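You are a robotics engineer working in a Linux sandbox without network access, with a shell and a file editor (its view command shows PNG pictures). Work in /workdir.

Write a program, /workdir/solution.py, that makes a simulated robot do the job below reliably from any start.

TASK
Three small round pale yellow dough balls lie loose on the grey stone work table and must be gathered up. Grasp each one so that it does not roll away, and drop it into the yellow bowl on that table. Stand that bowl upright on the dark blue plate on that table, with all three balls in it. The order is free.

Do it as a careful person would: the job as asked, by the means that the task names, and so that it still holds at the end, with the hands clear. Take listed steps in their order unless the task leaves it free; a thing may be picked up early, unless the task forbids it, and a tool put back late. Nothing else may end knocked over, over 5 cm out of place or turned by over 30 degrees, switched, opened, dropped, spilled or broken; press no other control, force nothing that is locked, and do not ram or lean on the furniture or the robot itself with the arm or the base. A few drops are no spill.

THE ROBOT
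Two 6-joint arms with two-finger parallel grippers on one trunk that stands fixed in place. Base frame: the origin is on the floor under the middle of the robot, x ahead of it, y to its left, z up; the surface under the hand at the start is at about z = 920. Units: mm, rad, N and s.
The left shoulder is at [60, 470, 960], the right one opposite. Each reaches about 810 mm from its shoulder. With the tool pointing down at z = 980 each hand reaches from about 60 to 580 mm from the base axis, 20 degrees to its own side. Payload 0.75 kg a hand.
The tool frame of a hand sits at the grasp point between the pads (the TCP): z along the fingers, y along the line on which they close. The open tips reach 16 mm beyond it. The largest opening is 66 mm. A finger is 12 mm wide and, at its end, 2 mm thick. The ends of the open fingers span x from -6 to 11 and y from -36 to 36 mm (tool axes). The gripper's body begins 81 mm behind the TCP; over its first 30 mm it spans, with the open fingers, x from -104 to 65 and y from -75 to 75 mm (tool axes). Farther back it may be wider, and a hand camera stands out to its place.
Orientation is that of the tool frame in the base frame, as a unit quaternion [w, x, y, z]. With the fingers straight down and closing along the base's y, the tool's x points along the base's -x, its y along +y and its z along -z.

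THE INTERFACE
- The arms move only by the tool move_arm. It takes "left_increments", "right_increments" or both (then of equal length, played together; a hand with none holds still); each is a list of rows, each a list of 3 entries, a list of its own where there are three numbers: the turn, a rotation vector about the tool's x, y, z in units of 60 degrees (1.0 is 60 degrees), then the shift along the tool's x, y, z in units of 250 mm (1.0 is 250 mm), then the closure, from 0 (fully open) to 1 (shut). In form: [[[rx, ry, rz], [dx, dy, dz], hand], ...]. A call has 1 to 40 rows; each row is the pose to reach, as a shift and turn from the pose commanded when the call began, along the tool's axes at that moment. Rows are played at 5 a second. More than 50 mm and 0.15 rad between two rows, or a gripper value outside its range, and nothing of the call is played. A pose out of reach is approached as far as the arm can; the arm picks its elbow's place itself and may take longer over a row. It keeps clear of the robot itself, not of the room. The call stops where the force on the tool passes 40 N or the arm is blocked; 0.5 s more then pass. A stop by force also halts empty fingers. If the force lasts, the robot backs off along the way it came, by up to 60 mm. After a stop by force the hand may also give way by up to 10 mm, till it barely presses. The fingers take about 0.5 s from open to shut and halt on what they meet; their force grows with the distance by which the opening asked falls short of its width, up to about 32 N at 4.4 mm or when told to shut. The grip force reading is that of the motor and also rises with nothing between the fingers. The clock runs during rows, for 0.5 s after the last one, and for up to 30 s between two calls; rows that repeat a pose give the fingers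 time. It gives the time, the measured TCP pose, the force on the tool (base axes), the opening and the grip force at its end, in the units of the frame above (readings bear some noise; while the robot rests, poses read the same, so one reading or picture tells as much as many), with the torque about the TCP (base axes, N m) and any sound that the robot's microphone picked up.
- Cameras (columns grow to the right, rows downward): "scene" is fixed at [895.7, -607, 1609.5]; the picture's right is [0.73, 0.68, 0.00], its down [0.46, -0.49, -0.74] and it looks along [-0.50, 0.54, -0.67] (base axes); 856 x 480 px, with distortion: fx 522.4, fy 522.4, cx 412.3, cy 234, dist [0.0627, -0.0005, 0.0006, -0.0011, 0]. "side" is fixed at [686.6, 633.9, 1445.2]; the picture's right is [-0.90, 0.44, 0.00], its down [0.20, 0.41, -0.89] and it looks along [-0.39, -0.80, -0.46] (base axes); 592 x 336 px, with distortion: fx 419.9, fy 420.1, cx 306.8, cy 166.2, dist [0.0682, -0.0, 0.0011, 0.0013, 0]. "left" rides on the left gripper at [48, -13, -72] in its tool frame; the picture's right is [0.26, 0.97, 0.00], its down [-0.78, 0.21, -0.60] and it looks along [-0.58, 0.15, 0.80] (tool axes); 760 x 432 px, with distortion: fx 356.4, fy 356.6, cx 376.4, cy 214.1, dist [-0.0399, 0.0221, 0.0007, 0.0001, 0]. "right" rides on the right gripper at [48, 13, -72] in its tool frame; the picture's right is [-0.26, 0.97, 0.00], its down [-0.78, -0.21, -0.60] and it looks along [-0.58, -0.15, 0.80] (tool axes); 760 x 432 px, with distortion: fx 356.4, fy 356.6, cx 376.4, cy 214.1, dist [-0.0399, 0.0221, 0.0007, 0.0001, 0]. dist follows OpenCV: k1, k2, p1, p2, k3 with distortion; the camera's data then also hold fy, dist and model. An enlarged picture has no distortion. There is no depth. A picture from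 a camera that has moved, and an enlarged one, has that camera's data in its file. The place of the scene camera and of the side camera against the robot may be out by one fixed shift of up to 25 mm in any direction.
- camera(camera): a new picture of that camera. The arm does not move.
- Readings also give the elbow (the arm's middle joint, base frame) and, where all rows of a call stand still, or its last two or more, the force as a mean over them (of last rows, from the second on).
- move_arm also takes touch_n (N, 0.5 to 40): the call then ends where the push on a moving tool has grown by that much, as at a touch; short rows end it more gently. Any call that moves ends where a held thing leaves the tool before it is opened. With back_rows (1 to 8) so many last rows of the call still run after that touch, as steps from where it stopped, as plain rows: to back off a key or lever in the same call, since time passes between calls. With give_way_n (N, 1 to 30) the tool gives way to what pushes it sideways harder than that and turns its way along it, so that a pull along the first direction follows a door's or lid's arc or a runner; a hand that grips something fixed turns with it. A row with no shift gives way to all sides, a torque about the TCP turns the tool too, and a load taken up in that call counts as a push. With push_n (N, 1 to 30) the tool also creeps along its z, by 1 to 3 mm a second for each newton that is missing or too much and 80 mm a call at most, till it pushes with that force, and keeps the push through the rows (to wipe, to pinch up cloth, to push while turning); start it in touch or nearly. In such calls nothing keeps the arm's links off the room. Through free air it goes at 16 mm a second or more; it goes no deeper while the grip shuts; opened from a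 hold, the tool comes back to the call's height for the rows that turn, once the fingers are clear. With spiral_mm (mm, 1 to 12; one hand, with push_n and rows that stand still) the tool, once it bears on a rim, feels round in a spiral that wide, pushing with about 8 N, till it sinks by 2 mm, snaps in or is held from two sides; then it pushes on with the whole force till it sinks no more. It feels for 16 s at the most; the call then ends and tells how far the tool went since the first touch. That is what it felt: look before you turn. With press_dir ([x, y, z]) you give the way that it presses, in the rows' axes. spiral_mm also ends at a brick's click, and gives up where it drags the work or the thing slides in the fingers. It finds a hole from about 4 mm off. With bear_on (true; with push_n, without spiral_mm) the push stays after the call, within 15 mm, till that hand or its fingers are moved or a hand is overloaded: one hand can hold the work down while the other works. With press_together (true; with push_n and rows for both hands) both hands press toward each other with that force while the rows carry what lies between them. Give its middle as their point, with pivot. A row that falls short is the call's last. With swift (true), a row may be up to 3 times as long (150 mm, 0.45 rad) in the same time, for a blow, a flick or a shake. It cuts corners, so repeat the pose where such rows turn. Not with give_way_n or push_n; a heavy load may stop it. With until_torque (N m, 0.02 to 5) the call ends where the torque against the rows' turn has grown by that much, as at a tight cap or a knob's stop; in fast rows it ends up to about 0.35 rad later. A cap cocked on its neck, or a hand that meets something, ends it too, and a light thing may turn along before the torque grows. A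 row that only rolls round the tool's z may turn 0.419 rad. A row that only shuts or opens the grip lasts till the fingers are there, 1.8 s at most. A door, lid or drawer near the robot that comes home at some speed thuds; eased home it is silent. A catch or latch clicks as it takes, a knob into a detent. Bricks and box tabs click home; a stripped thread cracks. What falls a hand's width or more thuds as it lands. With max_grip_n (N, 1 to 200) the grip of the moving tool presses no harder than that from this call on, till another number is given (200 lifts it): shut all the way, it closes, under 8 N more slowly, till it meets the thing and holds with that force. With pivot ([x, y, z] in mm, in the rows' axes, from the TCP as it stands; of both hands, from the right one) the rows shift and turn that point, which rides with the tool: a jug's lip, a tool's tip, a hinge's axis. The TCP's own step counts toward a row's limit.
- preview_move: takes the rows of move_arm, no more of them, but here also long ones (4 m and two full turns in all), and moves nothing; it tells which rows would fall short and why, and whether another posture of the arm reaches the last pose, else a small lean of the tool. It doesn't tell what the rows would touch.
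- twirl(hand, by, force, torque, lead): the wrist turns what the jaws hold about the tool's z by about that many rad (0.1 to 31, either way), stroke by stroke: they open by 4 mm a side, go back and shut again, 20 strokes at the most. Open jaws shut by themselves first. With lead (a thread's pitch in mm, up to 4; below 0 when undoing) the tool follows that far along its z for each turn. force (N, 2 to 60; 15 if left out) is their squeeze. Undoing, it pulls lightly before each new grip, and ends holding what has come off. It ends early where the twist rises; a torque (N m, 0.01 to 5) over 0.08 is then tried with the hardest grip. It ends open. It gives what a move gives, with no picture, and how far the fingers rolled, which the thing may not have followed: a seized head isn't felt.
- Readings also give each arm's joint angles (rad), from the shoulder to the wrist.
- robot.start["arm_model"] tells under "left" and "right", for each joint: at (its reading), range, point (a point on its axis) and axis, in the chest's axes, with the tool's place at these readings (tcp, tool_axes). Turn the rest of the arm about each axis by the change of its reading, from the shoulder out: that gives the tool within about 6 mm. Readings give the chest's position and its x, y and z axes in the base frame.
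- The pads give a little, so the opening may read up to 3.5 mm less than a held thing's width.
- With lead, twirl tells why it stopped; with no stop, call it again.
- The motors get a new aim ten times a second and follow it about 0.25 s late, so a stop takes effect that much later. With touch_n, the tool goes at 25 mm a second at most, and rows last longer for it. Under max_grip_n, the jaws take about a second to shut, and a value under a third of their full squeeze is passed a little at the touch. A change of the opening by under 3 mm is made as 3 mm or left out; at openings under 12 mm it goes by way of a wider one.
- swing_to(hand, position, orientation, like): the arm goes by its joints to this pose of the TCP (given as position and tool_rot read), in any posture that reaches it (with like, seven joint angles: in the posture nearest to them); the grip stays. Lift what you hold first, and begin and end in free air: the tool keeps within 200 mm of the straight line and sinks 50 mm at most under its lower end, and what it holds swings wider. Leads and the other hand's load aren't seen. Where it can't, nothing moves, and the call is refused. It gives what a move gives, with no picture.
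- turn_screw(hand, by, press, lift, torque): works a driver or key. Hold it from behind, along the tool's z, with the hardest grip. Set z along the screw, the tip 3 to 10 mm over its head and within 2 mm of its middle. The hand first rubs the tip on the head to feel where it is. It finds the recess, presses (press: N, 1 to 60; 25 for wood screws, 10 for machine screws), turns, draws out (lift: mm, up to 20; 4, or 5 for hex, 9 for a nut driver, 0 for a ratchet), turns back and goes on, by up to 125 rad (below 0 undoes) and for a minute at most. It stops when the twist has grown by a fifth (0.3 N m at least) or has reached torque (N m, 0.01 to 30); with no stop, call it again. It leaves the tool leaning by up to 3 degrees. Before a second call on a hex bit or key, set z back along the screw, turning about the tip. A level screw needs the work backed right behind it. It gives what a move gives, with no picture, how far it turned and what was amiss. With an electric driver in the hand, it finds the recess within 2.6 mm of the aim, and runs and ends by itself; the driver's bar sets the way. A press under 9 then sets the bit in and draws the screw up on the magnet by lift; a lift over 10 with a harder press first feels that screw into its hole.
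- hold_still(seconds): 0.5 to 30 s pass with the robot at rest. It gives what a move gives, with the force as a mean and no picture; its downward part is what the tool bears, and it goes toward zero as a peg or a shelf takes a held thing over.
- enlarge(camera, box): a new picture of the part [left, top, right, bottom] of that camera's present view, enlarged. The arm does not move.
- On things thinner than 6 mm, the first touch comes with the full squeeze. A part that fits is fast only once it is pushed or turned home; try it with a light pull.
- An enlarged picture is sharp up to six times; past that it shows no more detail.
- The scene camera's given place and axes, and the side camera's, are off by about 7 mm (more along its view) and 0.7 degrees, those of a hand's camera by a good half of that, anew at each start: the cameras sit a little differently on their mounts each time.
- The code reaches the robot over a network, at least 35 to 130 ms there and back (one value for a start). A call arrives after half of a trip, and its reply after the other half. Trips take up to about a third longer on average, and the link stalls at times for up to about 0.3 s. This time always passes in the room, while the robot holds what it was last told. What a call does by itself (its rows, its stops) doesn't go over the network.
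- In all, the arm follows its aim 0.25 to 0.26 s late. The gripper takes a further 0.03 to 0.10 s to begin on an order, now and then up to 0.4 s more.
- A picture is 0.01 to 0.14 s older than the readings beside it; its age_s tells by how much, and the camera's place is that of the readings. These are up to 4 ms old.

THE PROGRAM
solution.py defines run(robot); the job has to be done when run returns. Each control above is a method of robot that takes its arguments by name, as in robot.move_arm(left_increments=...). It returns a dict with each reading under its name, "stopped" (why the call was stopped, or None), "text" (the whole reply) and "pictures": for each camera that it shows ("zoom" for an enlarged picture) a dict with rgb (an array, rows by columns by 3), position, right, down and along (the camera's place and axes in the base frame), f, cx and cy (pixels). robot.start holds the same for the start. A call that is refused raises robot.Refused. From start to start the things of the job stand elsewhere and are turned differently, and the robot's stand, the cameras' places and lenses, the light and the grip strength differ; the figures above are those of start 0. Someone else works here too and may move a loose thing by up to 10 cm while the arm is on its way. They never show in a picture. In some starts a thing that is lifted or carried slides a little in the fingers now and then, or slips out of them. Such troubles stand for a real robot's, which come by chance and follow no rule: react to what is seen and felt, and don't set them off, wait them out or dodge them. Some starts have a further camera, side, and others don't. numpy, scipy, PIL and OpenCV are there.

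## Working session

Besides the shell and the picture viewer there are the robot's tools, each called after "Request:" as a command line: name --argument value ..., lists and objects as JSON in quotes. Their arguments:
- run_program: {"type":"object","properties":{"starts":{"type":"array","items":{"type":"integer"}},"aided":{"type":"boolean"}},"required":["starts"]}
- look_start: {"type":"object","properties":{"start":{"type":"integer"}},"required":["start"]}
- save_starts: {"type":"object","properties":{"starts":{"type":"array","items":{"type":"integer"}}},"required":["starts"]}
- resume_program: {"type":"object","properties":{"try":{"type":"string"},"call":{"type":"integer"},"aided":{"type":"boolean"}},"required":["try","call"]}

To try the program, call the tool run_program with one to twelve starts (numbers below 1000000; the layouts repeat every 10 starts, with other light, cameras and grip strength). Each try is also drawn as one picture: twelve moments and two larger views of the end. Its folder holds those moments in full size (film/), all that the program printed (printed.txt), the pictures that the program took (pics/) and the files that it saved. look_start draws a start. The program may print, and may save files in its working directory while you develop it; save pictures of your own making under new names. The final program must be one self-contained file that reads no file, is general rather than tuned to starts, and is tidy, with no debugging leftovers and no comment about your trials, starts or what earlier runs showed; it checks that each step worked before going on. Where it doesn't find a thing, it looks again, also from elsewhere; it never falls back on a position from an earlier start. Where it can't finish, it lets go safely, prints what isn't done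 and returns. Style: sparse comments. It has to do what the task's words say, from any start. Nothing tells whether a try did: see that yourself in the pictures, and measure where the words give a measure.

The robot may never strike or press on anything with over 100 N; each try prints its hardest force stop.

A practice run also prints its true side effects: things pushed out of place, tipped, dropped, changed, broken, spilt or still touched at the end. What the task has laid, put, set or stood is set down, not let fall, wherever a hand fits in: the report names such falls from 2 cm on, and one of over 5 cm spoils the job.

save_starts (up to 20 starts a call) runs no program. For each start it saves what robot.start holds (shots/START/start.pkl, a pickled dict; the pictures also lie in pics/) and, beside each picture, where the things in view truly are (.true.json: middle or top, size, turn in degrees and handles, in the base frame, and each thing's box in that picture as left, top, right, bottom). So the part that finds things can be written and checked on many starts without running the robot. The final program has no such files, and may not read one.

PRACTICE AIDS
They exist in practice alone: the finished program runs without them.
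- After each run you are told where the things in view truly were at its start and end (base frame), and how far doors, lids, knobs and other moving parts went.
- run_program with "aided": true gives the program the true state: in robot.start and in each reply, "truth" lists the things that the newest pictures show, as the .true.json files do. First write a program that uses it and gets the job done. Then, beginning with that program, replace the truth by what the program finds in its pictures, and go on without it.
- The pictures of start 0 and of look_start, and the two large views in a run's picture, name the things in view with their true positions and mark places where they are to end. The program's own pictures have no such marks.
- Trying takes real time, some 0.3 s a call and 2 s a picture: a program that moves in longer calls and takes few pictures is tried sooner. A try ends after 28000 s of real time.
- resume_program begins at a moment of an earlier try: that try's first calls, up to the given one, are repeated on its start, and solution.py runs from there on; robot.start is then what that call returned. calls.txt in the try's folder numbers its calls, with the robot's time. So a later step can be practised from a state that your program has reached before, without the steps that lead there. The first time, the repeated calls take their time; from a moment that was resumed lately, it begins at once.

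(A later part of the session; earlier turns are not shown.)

View /workdir/dev/z.png

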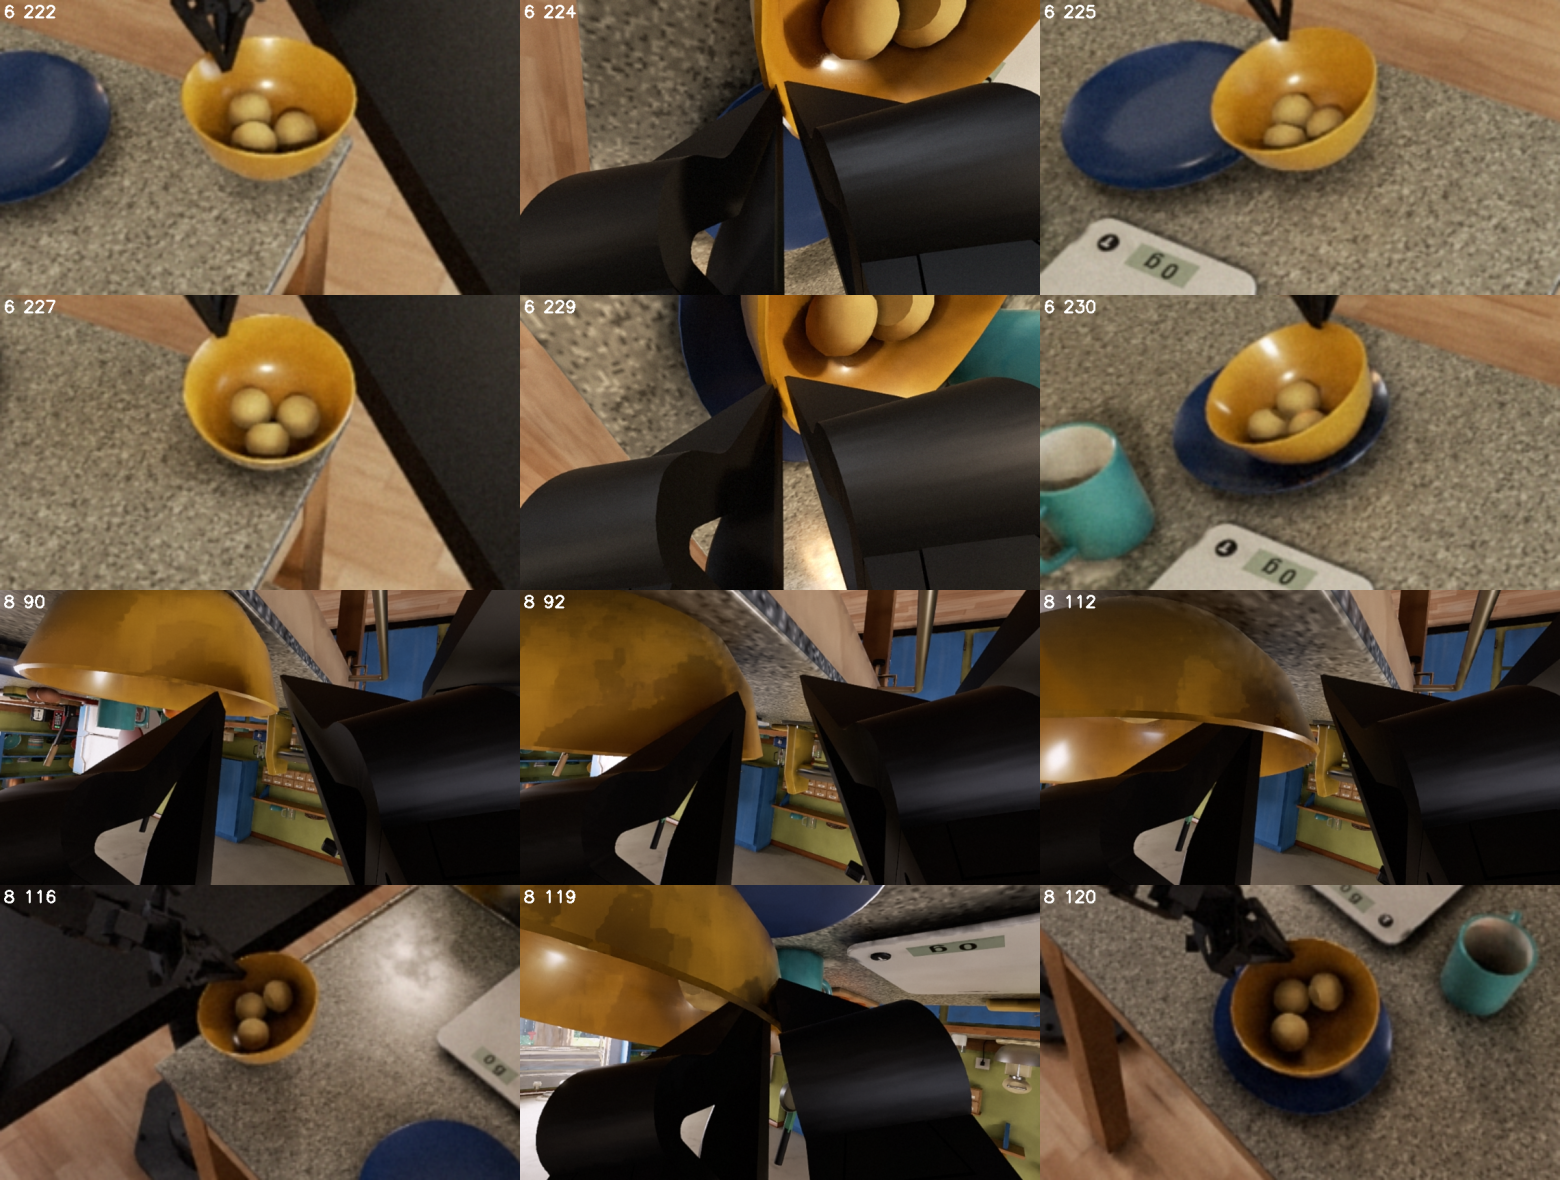

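```bash
cd /workdir && ls && cat src/10_head.py src/20_vision.py
```

```text
dev
pics
runs
shots
solution.py
src
start0
"""Gather three dough balls into the yellow bowl and stand the bowl on the blue plate."""
from copy import copy
from dataclasses import dataclass, field, replace

import cv2
import numpy as np
from scipy.ndimage import map_coordinates
from scipy.spatial.transform import Rotation

TABLE = 920.0
UP = np.array([0.0, 0.0, 1.0])
WORK_CENTRE = np.array([520.0, 0.0, TABLE])
WORK_RADIUS = 480.0
HANDS = ("left", "right")
BALLS = 3


class Trouble(Exception):
    """A step cannot be completed."""


def norm(v):
    return np.linalg.norm(v, axis=-1)


def unit(v):
    v = np.asarray(v, float)
    return v / np.maximum(norm(v), 1e-9)[..., None]


def ramp(x, zero, one):
    return np.clip((x - zero) / (one - zero), 0.0, 1.0)


def turn(vector):
    return cv2.Rodrigues(np.asarray(vector, float))[0]


def turn_vector(matrix):
    return Rotation.from_matrix(matrix).as_rotvec()


def heading(angle):
    return np.array([np.cos(angle), np.sin(angle), 0.0])


def bearing(v):
    return np.arctan2(v[1], v[0])


def gap(a, b):
    """Horizontal distance."""
    return norm((np.asarray(a) - b)[..., :2])


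def on_table(point):
    return np.r_[point[:2], TABLE]


# ---------------------------------------------------------------- seeing


@dataclass
class Shape:
    """A round thing, as rings (radius, height) over the middle of its foot."""

    colour: str
    edge: str
    rings: np.ndarray
    oval: float

    @property
    def radius(self):
        return self.rings[:, 0].max()

    @property
    def height(self):
        return self.rings[:, 1].max()


EQUATOR = 14.0
ARC = np.radians(np.linspace(-55, 90, 14))
BALL = Shape("dough", "dough", np.c_[19.8 * np.cos(ARC), EQUATOR + 17.0 * np.sin(ARC)], 0.005)
BOWL = Shape("bowl", "glaze",
             np.array([[41, 0], [50, 9], [58, 19], [65, 33], [70, 47], [73.4, 59], [72.5, 61]]), 0.017)
PLATE = Shape("plate", "plate", np.array([[55, 0], [95.5, 21], [95, 24]]), 0.018)
BOWL_FLOOR = 8.0
PLATE_FLOOR = 11.0
FINGER_END = np.array([[11.9, 9.8, -4.0], [8.2, 0.0, 16.0], [-2.1, 0.0, 16.0], [-5.9, 0.0, -4.0]])


@dataclass
class Sighting:
    foot: np.ndarray
    up: np.ndarray
    support: float
    quality: float = 0.0


class View:
    """One picture, with its camera and soft maps of the colours that matter."""

    def __init__(self, picture, shift=0.0, fixed=False):
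        self.origin = np.array(picture["position"], float) + shift
        self.axes = unit([picture[k] for k in ("right", "down", "along")])
        self.focal = np.array([picture["f"], picture.get("fy", picture["f"])])
        self.centre = np.array([picture["cx"], picture["cy"]])
        self.dist = np.array(picture.get("dist", np.zeros(5)), float)
        self.fixed = fixed
        rgb = cv2.GaussianBlur(np.asarray(picture["rgb"], np.float32), (0, 0), 1.0)
        self.size = np.array(rgb.shape[1::-1])
        r, g, b = np.moveaxis(np.log(rgb + 10), 2, 0)
        yellow, red = g - b, r - g
        gold = yellow - red
        light = rgb.max(axis=2)
        lit = ramp(light, 25, 45)
        self.maps = {
            "light": np.log(light + 20),
            "gold": gold,
            "red": red,
            "dough": ramp(gold, 0.13, 0.27) * ramp(gold, 0.66, 0.50) * ramp(red, -0.10, -0.03)
            * ramp(red, 0.45, 0.33) * lit,
            "bowl": ramp(gold, 0.25, 0.55) * ramp(yellow, 0.50, 0.85) * ramp(red, 0.0, 0.10),
            "glaze": ramp(gold, 0.10, 0.34) * ramp(red, -0.05, 0.03) * lit,
            "plate": ramp(yellow, 0.08, -0.25) * ramp(gold, 0.10, -0.02),
            "stone": ramp(gold, 0.26, 0.18) * ramp(red, 0.26, 0.20) * ramp(yellow, -0.2, -0.1) * lit,
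            "hidden": ramp(light, 55, 35) * ramp(np.abs(yellow), 0.40, 0.28),
        }

    def project(self, points):
        local = (points - self.origin) @ self.axes.T
        ahead = local[..., 2:] > 5
        xy = np.clip(local[..., :2] / np.where(ahead, local[..., 2:], 1), -3, 3)
        x, y = xy[..., 0], xy[..., 1]
        k1, k2, p1, p2 = self.dist[:4]
        r2 = x * x + y * y
        bent = xy * (1 + k1 * r2 + k2 * r2 * r2)[..., None] + np.stack(
            [2 * p1 * x * y + p2 * (r2 + 2 * x * x), 2 * p2 * x * y + p1 * (r2 + 2 * y * y)], axis=-1)
        return np.where(ahead, bent * self.focal + self.centre, -1e4)

    def pixel_size(self, points):
        return (points - self.origin) @ self.axes[2] / self.focal[0]

    def covers(self, pixels, margin=1):
        return ((pixels >= margin) & (pixels <= self.size - 1 - margin)).all(axis=-1)

    def sample(self, name, pixels):
        return map_coordinates(self.maps[name], [pixels[..., 1], pixels[..., 0]], order=1, mode="nearest")

    def hidden(self, pixels):
        return np.maximum(self.sample("hidden", pixels), ~self.covers(pixels))

    def region(self, points):
        """The part of the picture that the hull of these points covers."""
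        pixels = self.project(points)
        pixels = np.clip(pixels[pixels[:, 0] > -9e3], -3e3, 3e3).astype(np.int32)
        mask = np.zeros(self.size[::-1], np.uint8)
        return cv2.fillConvexPoly(mask, cv2.convexHull(pixels), 1) if len(pixels) > 2 else mask

    def silhouette(self, shape, foot, grow):
        points, normals = self.outline(shape, foot, UP, 40)
        return self.region(points + normals * grow)

    def without(self, mask):
        """This view with a part of it left out of account."""
        view = copy(self)
        view.maps = dict(self.maps, hidden=np.maximum(self.maps["hidden"], mask))
        return view

    def outline(self, shape, feet, up, count):
        """Points of the silhouette, and the normals of the sight planes that touch it there."""
        feet = feet[..., None, :]
        sight = unit(feet + up * shape.height / 2 - self.origin)
        across = unit(np.cross(sight, up + 0.01 * self.axes[1]))
        steep = np.minimum(np.abs(sight @ up), 1)[..., None]
        aspect = np.minimum(1, steep + np.sqrt(1 - steep ** 2) * shape.height / (2 * shape.radius))
        angle = np.linspace(0, 2 * np.pi, count, endpoint=False)[:, None]
        normals = spokes = unit(across * aspect * np.cos(angle) + np.cross(sight, across) * np.sin(angle))
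        for _ in range(3):
            rise = normals @ up
            flat = normals - rise[..., None] * up
            ring = shape.rings[(np.stack([norm(flat), rise], axis=-1) @ shape.rings.T).argmax(axis=-1)]
            points = feet + unit(flat) * ring[..., :1] + up * ring[..., 1:]
            rays = points - self.origin
            lean = (rays * spokes).sum(-1) / np.maximum((rays * sight).sum(-1), 1)
            normals = unit(spokes - sight * lean[..., None])
        return points, normals

    def search(self, shape, around, reach, most):
        """The places near a given one where the picture looks most like the shape, best first."""
        steps = np.arange(-reach, reach + 1, max(3.0, shape.radius / 9, reach / 130))
        feet = around + np.stack(np.meshgrid(steps, steps, [0.0]), axis=-1).reshape(-1, 3)
        middles = feet + UP * shape.height / 2
        probes = np.array([heading(2.4 * k) * np.sqrt((k + 1) / 12) for k in range(10)]) * shape.radius
        keep = self.covers(self.project(middles), -self.size[1] / 3) & (gap(feet, around) <= reach)
        keep &= self.sample(shape.colour, self.project(middles[:, None] + probes)).max(axis=1) > 0.5
        feet, middles = feet[keep], middles[keep, None]
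        if not len(feet):
            return []
        points, normals = self.outline(shape, feet, UP, 20)
        band = 3.0 + shape.radius / 12
        inner, outer, core = (self.project(p) for p in (
            points - normals * band, points + normals * band, (points + 1.5 * middles) / 2.5))
        clear = 1 - np.maximum(self.hidden(inner), self.hidden(outer))
        edge = self.sample(shape.colour, inner) - self.sample(shape.colour, outer)
        filled = np.maximum(self.sample(shape.colour, core), self.hidden(core)).mean(axis=1)
        score = (edge * clear).sum(axis=1) / (0.7 * clear.sum(axis=1) + 6) * (0.5 + 0.5 * filled)
        places = []
        while len(places) < most and score.max() > 0.25:
            places.append(feet[score.argmax()])
            score[gap(feet, places[-1]) < 1.2 * shape.radius] = 0
        return places

    def edges(self, shape, foot, up, width):
        """Where the shape's colour ends, sought across its expected silhouette."""
        points, normals = self.outline(shape, foot, up, 72)
        offsets = np.linspace(-width, width, 41)
        pixels = self.project(points[:, None] + normals[:, None] * offsets[:, None])
        colour, hidden = self.sample(shape.edge, pixels), self.hidden(pixels)
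        kernel = np.r_[np.ones(6), 0, -np.ones(6)] / 6
        step = np.array([np.correlate(row, kernel) for row in colour])
        best = step.argmax(axis=1)
        rows, window = np.arange(len(best))[:, None], best[:, None] + np.arange(13)
        levels = colour[rows, window]
        high, low = levels[:, :3].mean(axis=1), levels[:, -3:].mean(axis=1)
        share = np.clip((levels.mean(axis=1) - low) / np.maximum(high - low, 0.1), 0, 1)
        shift = offsets[best] + (13 * share - 0.5) * width / 20
        found = (hidden[rows, window].mean(axis=1) < 0.25) & (step.max(axis=1) > 0.35)
        return points[found], normals[found], shift[found]

    def fit(self, shape, start, slack, lean):
        """Fit the silhouette, with the foot near its starting height (slack) and near upright (lean)."""
        foot, tilt, oval = np.array(start, float), np.zeros(3), np.zeros(2)
        pixel = self.pixel_size(foot)
        noise = max(0.45, 0.6 * pixel, shape.radius / 110)
        prior = 1 / np.array([50, 50, slack, lean, lean, shape.oval, shape.oval])
        for share in (3.0, 2.0, 1.5, 1.0, 1.0, 1.0):
            up = unit(UP + tilt)
            width = max(share * (2.5 + shape.radius / 18), 7 * pixel)
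            points, normals, shift = self.edges(shape, foot, up, width)
            if len(shift) < 12:
                return None
            arms = points - foot
            angle = 2 * np.arctan2(normals[:, 1], normals[:, 0])
            bulge = np.c_[np.cos(angle), np.sin(angle)] * (gap(normals, 0) * gap(arms, 0))[:, None]
            rock = normals[:, :2] * arms[:, 2:] - arms[:, :2] * normals[:, 2:]
            design, wanted = np.c_[normals, rock, bulge], shift - bulge @ oval
            pull = prior * np.r_[0, 0, start[2] - foot[2], -tilt[:2], -oval]
            # Glossy walls lose their colour when seen edge-on, so rims count for more.
            trust = np.where((shape is BALL) | (arms @ up > 0.8 * shape.height), 1.0, 0.4)
            weight = np.ones(len(shift))
            for _ in range(6):
                scale = trust * weight / (2 * noise)
                system = np.vstack([design * scale[:, None], np.diag(prior)])
                change = np.linalg.lstsq(system, np.r_[wanted * scale, pull], rcond=None)[0]
                miss = trust * (wanted - design @ change) / noise
                weight = 1 / (1 + (miss / (1.5 * share)) ** 2)
            foot, oval = foot + change[:3], oval + change[5:]
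            tilt[:2] += change[3:5]
        return Sighting(foot, unit(UP + tilt), (np.abs(miss) < 2.5).sum() / 72)

    def quality(self, shape, seen):
        """How far the colours in and around a fitted silhouette bear it out, from 0 to 1."""
        points, normals = self.outline(shape, seen.foot, seen.up, 48)
        middle = seen.foot + seen.up * shape.height / 2
        core = self.project(np.vstack([middle + (points - middle) * share for share in (0.3, 0.6, 0.82)]))
        ring = self.project(np.vstack([points + normals * 8, points + normals * 15]))
        inside, outside = 1 - self.hidden(core), 1 - self.hidden(ring)
        if seen.support < 0.2 or inside.mean() < 0.12 or outside.mean() < 0.2:
            return 0.0
        filled = np.average(self.sample(shape.edge, core), weights=inside)
        spill = np.average(self.sample(shape.colour, ring), weights=outside)
        agrees = min(1.0, seen.support / max(outside.mean(), 0.4))
        if shape is not BALL:
            return agrees * ramp(filled, 0.3, 0.75) * ramp(spill, 0.45, 0.1)
        ground = np.average(self.sample("stone", ring), weights=outside)
        glaze = np.average(self.sample("bowl", ring), weights=outside)
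        return agrees * ramp(filled, 0.5, 0.9) * (0.4 + 0.6 * ramp(ground, 0.2, 0.7)) * ramp(glaze, 0.3, 0.03)

    def fits(self, shape, around, reach, most, slack=12.0, lean=0.05):
        for place in self.search(shape, np.asarray(around, float), reach, most):
            seen = self.fit(shape, place, slack, lean)
            if seen is None or norm(seen.foot - place) > 50:
                continue
            seen.quality = self.quality(shape, seen)
            if self.fixed:
                # From afar the known height of the table tells the distance better than the size does.
                ray = seen.foot + UP * shape.height * 0.7 - self.origin
                seen.foot = seen.foot + ray * (place[2] - seen.foot[2]) / ray[2]
            yield seen

    def sightings(self, shape, around, reach, most, **priors):
        """Things of this shape near a place, the most convincing first."""
        distinct = []
        for seen in sorted(self.fits(shape, around, reach, most, **priors), key=lambda s: -s.quality):
            if seen.quality > 0.3 and all(gap(seen.foot, s.foot) > 1.5 * shape.radius for s in distinct):
                distinct.append(seen)
        return distinct

    def find(self, shape, around, reach, **priors):
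        found = [seen for seen in self.sightings(shape, around, reach, 3, **priors) if seen.quality > 0.42]
        return max(found, key=lambda seen: seen.quality - gap(seen.foot, around) / (2 * reach), default=None)

    def glimpse(self, shape, around, reach):
        """A thing that is known to be about, of which little may show."""
        return next((seen for seen in self.fits(shape, around, reach, 1) if seen.support > 0.14), None)

    def mount_error(self, position, axes, opening):
        """How far a hand camera sits from its stated place, by where the finger ends appear."""
        points, normals = [], []
        for side in (-1, 1):
            corners = position + ((FINGER_END + [0, opening / 2, 0]) * [1, side, 1]) @ axes.T
            pixels = self.project(corners)
            for i in range(3):
                normal = unit((pixels[i + 1] - pixels[i])[::-1] * [1, -1])
                normal *= np.sign(normal @ (pixels[i] + pixels[i + 1] - 2 * pixels.mean(axis=0)))
                points.append(np.linspace(corners[i], corners[i + 1], 12)[1:-1])
                normals.append(np.tile(normal, (10, 1)))
        points, normals = np.vstack(points), np.vstack(normals)
        shift = np.zeros(3)
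        for span, step, band in ((13.5, 1.5, 5.0), (2.0, 0.5, 2.5), (0.75, 0.25, 1.2)):
            steps = np.arange(-span, span + 0.01, step)
            shifts = shift + np.stack(np.meshgrid(steps, steps, steps), axis=-1).reshape(-1, 3)
            pixels = self.project(points - (shifts @ axes.T)[:, None])
            contrast = self.sample("light", pixels + band * normals) - self.sample("light", pixels - band * normals)
            best = np.tanh(contrast / 0.7).mean(axis=1).argmax()
            shift = shifts[best]
        sharp = (contrast[best] > 0.12).reshape(6, 10).mean(axis=1)
        return shift if sharp.min() >= 0.5 and sharp.mean() > 0.85 else None


class Clutter:
    """The other things on the table, as one picture shows them: bright tall ones and smooth flat ones."""

    def __init__(self, view, known):
        self.view = view = copy(view)
        maps, pixel = view.maps, view.pixel_size(WORK_CENTRE)
        grain = cv2.GaussianBlur(np.abs(maps["light"] - cv2.GaussianBlur(maps["light"], (0, 0), 2)), (0, 0), 2)
        stone = maps["stone"] > 0.5
        table = stone & (view.silhouette(PLATE, WORK_CENTRE, 100) > 0)
        usual = np.percentile(grain[table], 60) if table.any() else 0.0
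        masks = {"tall": ((maps["gold"] > 0.42) & (maps["hidden"] < 0.5), 10),
                 "flat": (stone & (grain < 0.45 * usual) & (maps["gold"] < 0.1), 35)}
        other = sum((view.silhouette(shape, foot, 6) for shape, foot in known), np.zeros_like(stone)) == 0
        view.maps = {}
        for name, (mask, least) in masks.items():
            disc = cv2.getStructuringElement(cv2.MORPH_ELLIPSE, (max(3, int(least / pixel)),) * 2)
            mask = cv2.morphologyEx((mask & other).astype(np.uint8), cv2.MORPH_OPEN, disc)
            view.maps[name] = cv2.distanceTransform(1 - mask, cv2.DIST_L2, 5)

    def nearness(self, name, points, within):
        pixels = self.view.project(points)
        distance = self.view.sample(name, pixels) * self.view.pixel_size(points)
        return ramp(distance, within, 0) * self.view.covers(pixels)
```

```bash
cd /workdir && cat src/30_arm.py src/40_plan.py
```

```text
# ---------------------------------------------------------------- moving

OPEN = 66.0
WRIST = 200.0
STRETCH = 598.0
TRAVEL_HEIGHT = TABLE + 230
JOINTS = [0, 1, 3, 4, 5, 6]


def tool_axes(azimuth, tilt):
    """Fingers down, leaning by tilt toward the azimuth, and closing level across it."""
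    z = heading(azimuth) * np.sin(tilt) - UP * np.cos(tilt)
    y = heading(azimuth + np.pi / 2)
    return np.column_stack([np.cross(y, z), y, z])


def finger_points(opening, side, depths):
    points = []
    for back in depths:
        wide, thick = min(5 + 0.33 * back, 25), min(2 + 0.49 * back, 42)
        points += [[3 + x, side * (opening / 2 + y), 16 - back]
                   for x in np.linspace(-wide, wide, 3) for y in np.linspace(0, thick, 2 if thick < 16 else 3)]
    return np.array(points)


def gripper_points(opening):
    """Points on the fingers, the rail and both camera housings, in the tool frame."""
    parts = [finger_points(opening, side, range(0, 97, 12)) for side in (-1, 1)]
    for xs, ys, zs in (((-28, 0, 28), np.linspace(-75, 75, 9), (-81, -111)),
                       ((-104, -80, -55), (-22, 0, 22), (-90, -125)),
                       ((42, 54, 65), (-25, -8, 8, 25), (-68, -90))):
        parts.append(np.stack(np.meshgrid(xs, ys, zs), axis=-1).reshape(-1, 3))
    return np.vstack(parts)


class Link:
    """The robot and its latest readings."""

    def __init__(self, robot):
        self.robot = robot
        self.readings = robot.start

    def move(self, **arguments):
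        self.readings = self.robot.move_arm(**arguments)
        return self.readings

    def picture(self, camera):
        return self.robot.camera(camera=camera)["pictures"][camera]

    def enlarged(self, camera, box):
        return self.robot.enlarge(camera=camera, box=[int(v) for v in box])["pictures"]["zoom"]


class Arm:
    """One arm, with its kinematics, its joint friction and its camera."""

    def __init__(self, link, hand):
        self.link, self.hand = link, hand
        start = link.robot.start
        model, chest = start["arm_model"][hand], np.array(start["chest position"])
        self.home = np.array(model["at"])[JOINTS]
        self.limits = np.array(model["range"])[JOINTS]
        self.pivots = np.array(model["point"])[JOINTS] + chest
        self.hinges = unit(np.array(model["axis"])[JOINTS])
        self.tool = np.array(model["tcp"]) + chest, Rotation.from_matrix(np.transpose(model["tool_axes"])).as_matrix()
        self.shoulder = self.pivots[1]
        self.bias = np.zeros(6)
        self.closure = 1 - min(self.width / OPEN, 1)
        self.aim = self.forward(self.joints + self.lag(self.joints, 0.3))[:2]
        self.mount = View(start["pictures"][hand]).mount_error(self.position, self.axes, self.width)
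        self.parked = False

    @property
    def position(self):
        return np.array(self.link.readings[f"{self.hand}_position"])

    @property
    def axes(self):
        return Rotation.from_quat(np.roll(self.link.readings[f"{self.hand}_tool_rot"], -1)).as_matrix()

    @property
    def width(self):
        return self.link.readings[f"{self.hand}_width"]

    @property
    def joints(self):
        read = np.array(self.link.readings[f"{self.hand}_joint angles"])[JOINTS]
        solved = self.inverse(self.position, self.axes, read)
        return read if solved is None else solved

    def forward(self, joints):
        axes, shift, hinges, pivots = np.eye(3), np.zeros(3), [], []
        for hinge, pivot, angle in zip(self.hinges, self.pivots, joints - self.home):
            hinges.append(axes @ hinge)
            pivots.append(axes @ pivot + shift)
            step = turn(hinge * angle)
            shift, axes = shift + axes @ (pivot - step @ pivot), axes @ step
        position = axes @ self.tool[0] + shift
        return position, axes @ self.tool[1], np.c_[np.cross(hinges, position - pivots), hinges].T

    def inverse(self, position, axes, joints):
        joints = np.array(joints)
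        for _ in range(40):
            at, turned, jacobian = self.forward(joints)
            error = np.r_[position - at, turn_vector(axes @ turned.T)]
            if norm(error[:3]) < 0.01 and norm(error[3:]) < 1e-4:
                inside = (joints > self.limits[:, 0] + 0.02) & (joints < self.limits[:, 1] - 0.02)
                return joints if inside.all() else None
            step = np.linalg.lstsq(jacobian, error, rcond=None)[0]
            joints += step * min(1, 0.3 / np.abs(step).max())
            joints[2] = max(joints[2], 0.25)
        return None

    def stretch(self, positions, axes):
        return norm(positions - WRIST * axes[..., 2] - self.shoulder)

    def within_reach(self, position, axes):
        """The position, drawn in toward the shoulder as far as need be."""
        wrist = position - WRIST * axes[:, 2] - self.shoulder
        excess = gap(wrist, 0) - np.sqrt(max(STRETCH ** 2 - wrist[2] ** 2, 0))
        return position - heading(bearing(wrist)) * max(excess, 0)

    def play(self, joints):
        """Half the dead band of each joint; at the shoulder it grows with the lever."""
        lever = gap(self.forward(joints)[0], self.shoulder)
        return np.array([2.2, 6 + lever / 42, 7.5, 2.2, 2.5, 2.5]) / 1000

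    def lag(self, joints, sense):
        """By how much the aim must lead each joint that moves in this sense."""
        play = self.play(joints)
        return self.bias + sense * play - np.array([0, play[1] + 0.003, play[2], 0, 0, 0])

    def follow(self, poses, step=25.0, **options):
        """Pass through the poses on straight lines; False if the robot stopped on the way."""
        first = joints = anchor = self.joints
        aimed = self.inverse(*self.aim, joints)
        sense = np.zeros(6) if aimed is None else np.clip(
            (aimed - joints - self.lag(joints, 0)) / self.play(joints), -1, 1)
        position, axes, aims = self.position, self.axes, []
        for goal, goal_axes in poses:
            goal, swing = self.within_reach(goal, goal_axes), turn_vector(axes.T @ goal_axes)
            count = int(max(1, np.ceil(norm(goal - position) / step), np.ceil(norm(swing) * 250 / step)))
            for share in np.arange(1, count + 1) / count:
                turned = axes @ turn(swing * share)
                solved = self.inverse(self.within_reach(position + (goal - position) * share, turned), turned, joints)
                if solved is None:
                    continue
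                joints = solved
                moving = np.abs(joints - anchor) > 0.002
                sense, anchor = np.where(moving, np.sign(joints - anchor), sense), np.where(moving, joints, anchor)
                aims.append(self.forward(joints + self.lag(joints, sense))[:2])
            position, axes = goal, goal_axes
        if solved is None:
            raise Trouble(f"a pose is beyond the joints of the {self.hand} arm")
        self.parked = False
        if not self.send(aims + aims[-1:], **options):
            self.aim = self.forward(self.joints + self.lag(self.joints, 0))[:2]
            return False
        reached = self.joints
        driven = (np.abs(joints - first) > 0.002) | (np.abs(joints - reached) > 0.003)
        self.bias = np.clip(self.bias + 0.7 * driven * (joints - reached), -0.06, 0.06)
        return True

    def send(self, aims, **options):
        dense = [self.aim]
        for position, axes in aims:
            last, last_axes = dense[-1]
            swing = turn_vector(last_axes.T @ axes)
            count = int(max(norm(position - last) / 45, norm(swing) / 0.14)) + 1
            dense += [(last + (position - last) * k / count, last_axes @ turn(swing * k / count))
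                      for k in range(1, count + 1)]
        for first in range(1, len(dense), 40):
            origin, frame = self.aim
            rows = [[(turn_vector(frame.T @ axes) / (np.pi / 3)).tolist(),
                     (frame.T @ (position - origin) / 250).tolist(), self.closure]
                    for position, axes in dense[first:first + 40]]
            reply = self.link.move(**{f"{self.hand}_increments": rows}, **options)
            self.aim = dense[first + len(rows) - 1]
            if reply["stopped"]:
                print(f"The {self.hand} arm stopped: {reply['stopped']}")
                return False
        return True

    def go(self, position, axes, tolerance=4.0, step=20.0, via=()):
        """Move to a pose and work off what friction leaves of the way."""
        position = self.within_reach(position, axes)
        for attempt in range(4):
            if not self.follow([*(via if attempt == 0 else ()), (position, axes)], step):
                raise Trouble(f"the {self.hand} arm was stopped")
            if norm(self.position - position) < tolerance:
                return

    def travel(self, position, axes):
        """Go to a pose by way of the free space over the things."""
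        via = []
        if gap(self.position, position) > 120:
            height = max(TRAVEL_HEIGHT, position[2])
            via = [(np.r_[self.position[:2], height], self.axes), (np.r_[position[:2], height], axes)]
        self.go(position, axes, 12.0, 35.0, via)

    def back_out(self, distance, step=15.0):
        self.follow([(self.position - distance * self.axes[:, 2], self.axes)], step)

    def press_down(self, position, axes):
        """Lower a load onto what lies at or above this height, then stop pushing."""
        bias = self.bias
        self.follow([(position, axes)], 5.0)
        self.bias = bias
        self.send([self.forward(self.joints + self.lag(self.joints, 0))[:2]])

    def set_opening(self, opening, force=200.0):
        self.closure = float(1 - opening / OPEN)
        self.send([self.aim] * 2, max_grip_n=force)

    def look(self):
        picture = self.link.picture(self.hand)
        if self.mount is None and self.width > 50:
            self.mount = View(picture).mount_error(self.position, self.axes, self.width)
        view = View(picture, 0.0 if self.mount is None else self.axes @ self.mount)
        for side in (-1, 1):
            ends = (FINGER_END + [0, self.width / 2, 0]) * [1, side, 1]
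            ends = np.vstack([ends, ends[[0, 3]] + 2 * (ends[[0, 3]] - ends[[1, 2]])])
            view = view.without(cv2.dilate(view.region(self.position + ends @ self.axes.T), np.ones((7, 7))))
        return view


# ---------------------------------------------------------------- planning

HOLD = np.array([3.0, 0.0, 6.5])
BALL_OPENING = 60.0
RELEASE_OPENING = 50.0
RIM_OPENING = 26.0
WALL_SLOPE = np.radians(19)
BOWL_LIFT = 42.0


@dataclass
class Plan:
    """A tool pose, given from the foot of the thing that it is meant for."""

    cost: float
    offset: np.ndarray
    axes: np.ndarray


def wall_distance(points, shape, foot):
    local = np.stack([gap(points, foot), points[..., 2] - foot[2]], axis=-1)[..., None, :]
    starts, spans = shape.rings[:-1], np.diff(shape.rings, axis=0)
    share = np.clip(((local - starts) * spans).sum(-1) / (spans ** 2).sum(-1), 0, 1)
    return norm(local - starts - spans * share[..., None]).min(axis=-1)


def leaning_axes(arm, target, swings, tilts):
    """Tool axes that lean away from the shoulder, with a small cost for the less natural ones."""
    away = bearing(target - arm.shoulder)
    pairs = np.radians([(swing, tilt) for swing in swings for tilt in tilts])
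    axes = np.array([tool_axes(away + swing, tilt) for swing, tilt in pairs])
    return axes, 0.15 * pairs[:, 0] ** 2 + 1.5 * (pairs[:, 1] - 0.2) ** 2


def rim_pose(side, swing, flip, up=UP):
    """The offset and axes for pinching the bowl's wall on one side, swung about the wall's normal."""
    out, along = heading(side), heading(side + np.pi / 2)
    down = -out * np.sin(WALL_SLOPE) - UP * np.cos(WALL_SLOPE)
    y = flip * np.cross(along, down)
    z = down * np.cos(swing) + along * np.sin(swing)
    axes = np.column_stack([np.cross(y, z), y, z])
    lean = turn(np.cross(UP, up))
    return lean @ (out * 71.5 + UP * BOWL.height + down * 24 - axes @ [3, 0, 14]), lean @ axes


def best_plan(arm, foot, costs, offsets, axes):
    for i in np.argsort(costs)[:20]:
        if np.isfinite(costs[i]) and arm.inverse(foot + offsets[i], axes[i], arm.joints) is not None:
            return Plan(costs[i], offsets[i], axes[i])
    return None


@dataclass
class World:
    """Where the things are; the balls in the bowl are given from its foot."""

    bowl: np.ndarray = None
    plate: np.ndarray = None
    loose: list = field(default_factory=list)
    inside: list = field(default_factory=list)
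    refuted: list = field(default_factory=list)
    bowl_up: np.ndarray = field(default_factory=UP.copy)
    clutter: Clutter = None

    @property
    def served(self):
        return self.bowl is not None and self.plate is not None and gap(self.bowl, self.plate) < 90

    def obstacles(self):
        things = [(BOWL, self.bowl), (PLATE, self.plate)] + [(BALL, ball.foot) for ball in self.loose]
        return [(shape, foot) for shape, foot in things if foot is not None]

    def pose_costs(self, arm, positions, axes, opening, handled=None, lift=0.0):
        """What speaks against each pose and the way into it; infinite where it cannot be had."""
        stretch = arm.stretch(positions + UP * lift, axes)
        costs = np.full(len(positions), np.inf)
        usable = stretch < STRETCH - 2
        if not usable.any():
            return costs
        body = np.vstack([gripper_points(opening) - [0, 0, back] for back in (0, 18, 45)])
        points = positions[usable, None] + body @ axes[usable].transpose(0, 2, 1)
        height = points[..., 2] - TABLE
        clear = height[:, body[:, 2] < -40].min(axis=1)
        for shape, foot in self.obstacles():
            if shape is not BALL or handled is None or gap(foot, handled) > 25:
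                distance = (norm(points - foot - UP * EQUATOR) - BALL.radius if shape is BALL
                            else wall_distance(points, shape, foot))
                clear = np.minimum(clear, distance.min(axis=1))
        cost = ramp(stretch[usable], 565, STRETCH) + 5 * ramp(clear, 22, 0) ** 2
        cost += 2.0 * (self.clutter.nearness("tall", points, 30) * ramp(height, 200, 150)).max(axis=1)
        cost += 1.5 * (self.clutter.nearness("flat", points, 45) * ramp(height, 35, 20)).max(axis=1)
        costs[usable] = np.where(clear > 4, cost, np.inf)
        return costs

    def plan_grasp(self, arm, foot):
        axes, costs = leaning_axes(arm, foot, range(-90, 91, 15), range(0, 49, 4))
        offsets = UP * EQUATOR - axes @ HOLD
        costs += self.pose_costs(arm, foot + offsets, axes, BALL_OPENING, handled=foot, lift=10)
        return best_plan(arm, foot, costs, offsets, axes)

    def plan_release(self, arm):
        """Where to let go of a ball: low over a free part of the bowl's floor."""
        axes, costs = leaning_axes(arm, self.bowl, (-30, 0, 30), range(4, 53, 6))
        away = bearing(self.bowl - arm.shoulder)
        spots = np.array([heading(away + angle) * 20 for angle in np.arange(6) * np.pi / 3])
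        crowding = sum((ramp(gap(spots, ball), 45, 0) for ball in self.inside), np.zeros(len(spots)))
        lowest = BOWL_FLOOR + EQUATOR + (BALL.height + 3 if self.inside else 8)
        i, j, rise = (a.ravel() for a in np.meshgrid(range(len(axes)), range(len(spots)), (0, 8, 16, 26, 38)))
        offsets = spots[j] + UP * (lowest + rise)[:, None] - axes[i] @ HOLD
        costs = costs[i] + 2 * crowding[j] + rise / 15
        costs += self.pose_costs(arm, self.bowl + offsets, axes[i], RELEASE_OPENING)
        return best_plan(arm, self.bowl, costs, offsets, axes[i])

    def plan_rim(self, arm):
        """A pinch of the rim that also serves for standing the bowl on the plate."""
        away = bearing(self.bowl - arm.shoulder)
        choices = np.array([(away + side, swing, flip) for side in np.radians(range(-180, 180, 15))
                            for swing in np.radians(range(-50, 51, 10)) for flip in (-1, 1)])
        offsets, axes = map(np.array, zip(*(rim_pose(*choice, self.bowl_up) for choice in choices)))
        costs = 1.5 * choices[:, 1] ** 2 + 0.3 * (1 + axes[:, :, 0] @ heading(away)) ** 2
        for ball in self.inside:
            costs += 2 * ramp(norm(offsets + 16 * axes[:, :, 2] - ball - UP * EQUATOR), 45, 25)
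        spin = turn(UP * (bearing(self.plate - arm.shoulder) - away))
        rest = replace(self, bowl=None)
        costs += rest.pose_costs(arm, self.bowl + offsets, axes, RIM_OPENING, lift=BOWL_LIFT)
        costs += rest.pose_costs(arm, self.plate + UP * PLATE_FLOOR + offsets @ spin.T, spin @ axes, RIM_OPENING,
                                 lift=BOWL_LIFT - PLATE_FLOOR)
        return best_plan(arm, self.bowl, costs, offsets, axes)

    def plan_stand(self, arm, grip, origin):
        """How to turn the held bowl about the vertical on its way to the plate."""
        foot = self.plate + UP * PLATE_FLOOR
        swings = np.radians(range(-60, 61, 10))
        turned = bearing(foot - arm.shoulder) - bearing(origin - arm.shoulder)
        spins = np.array([turn(UP * (turned + swing)) for swing in swings])
        offsets, axes = spins @ grip.offset, spins @ grip.axes
        costs = swings ** 2 + replace(self, bowl=None).pose_costs(arm, foot + offsets, axes, RIM_OPENING, lift=20)
        return best_plan(arm, foot, costs, offsets, axes)
```

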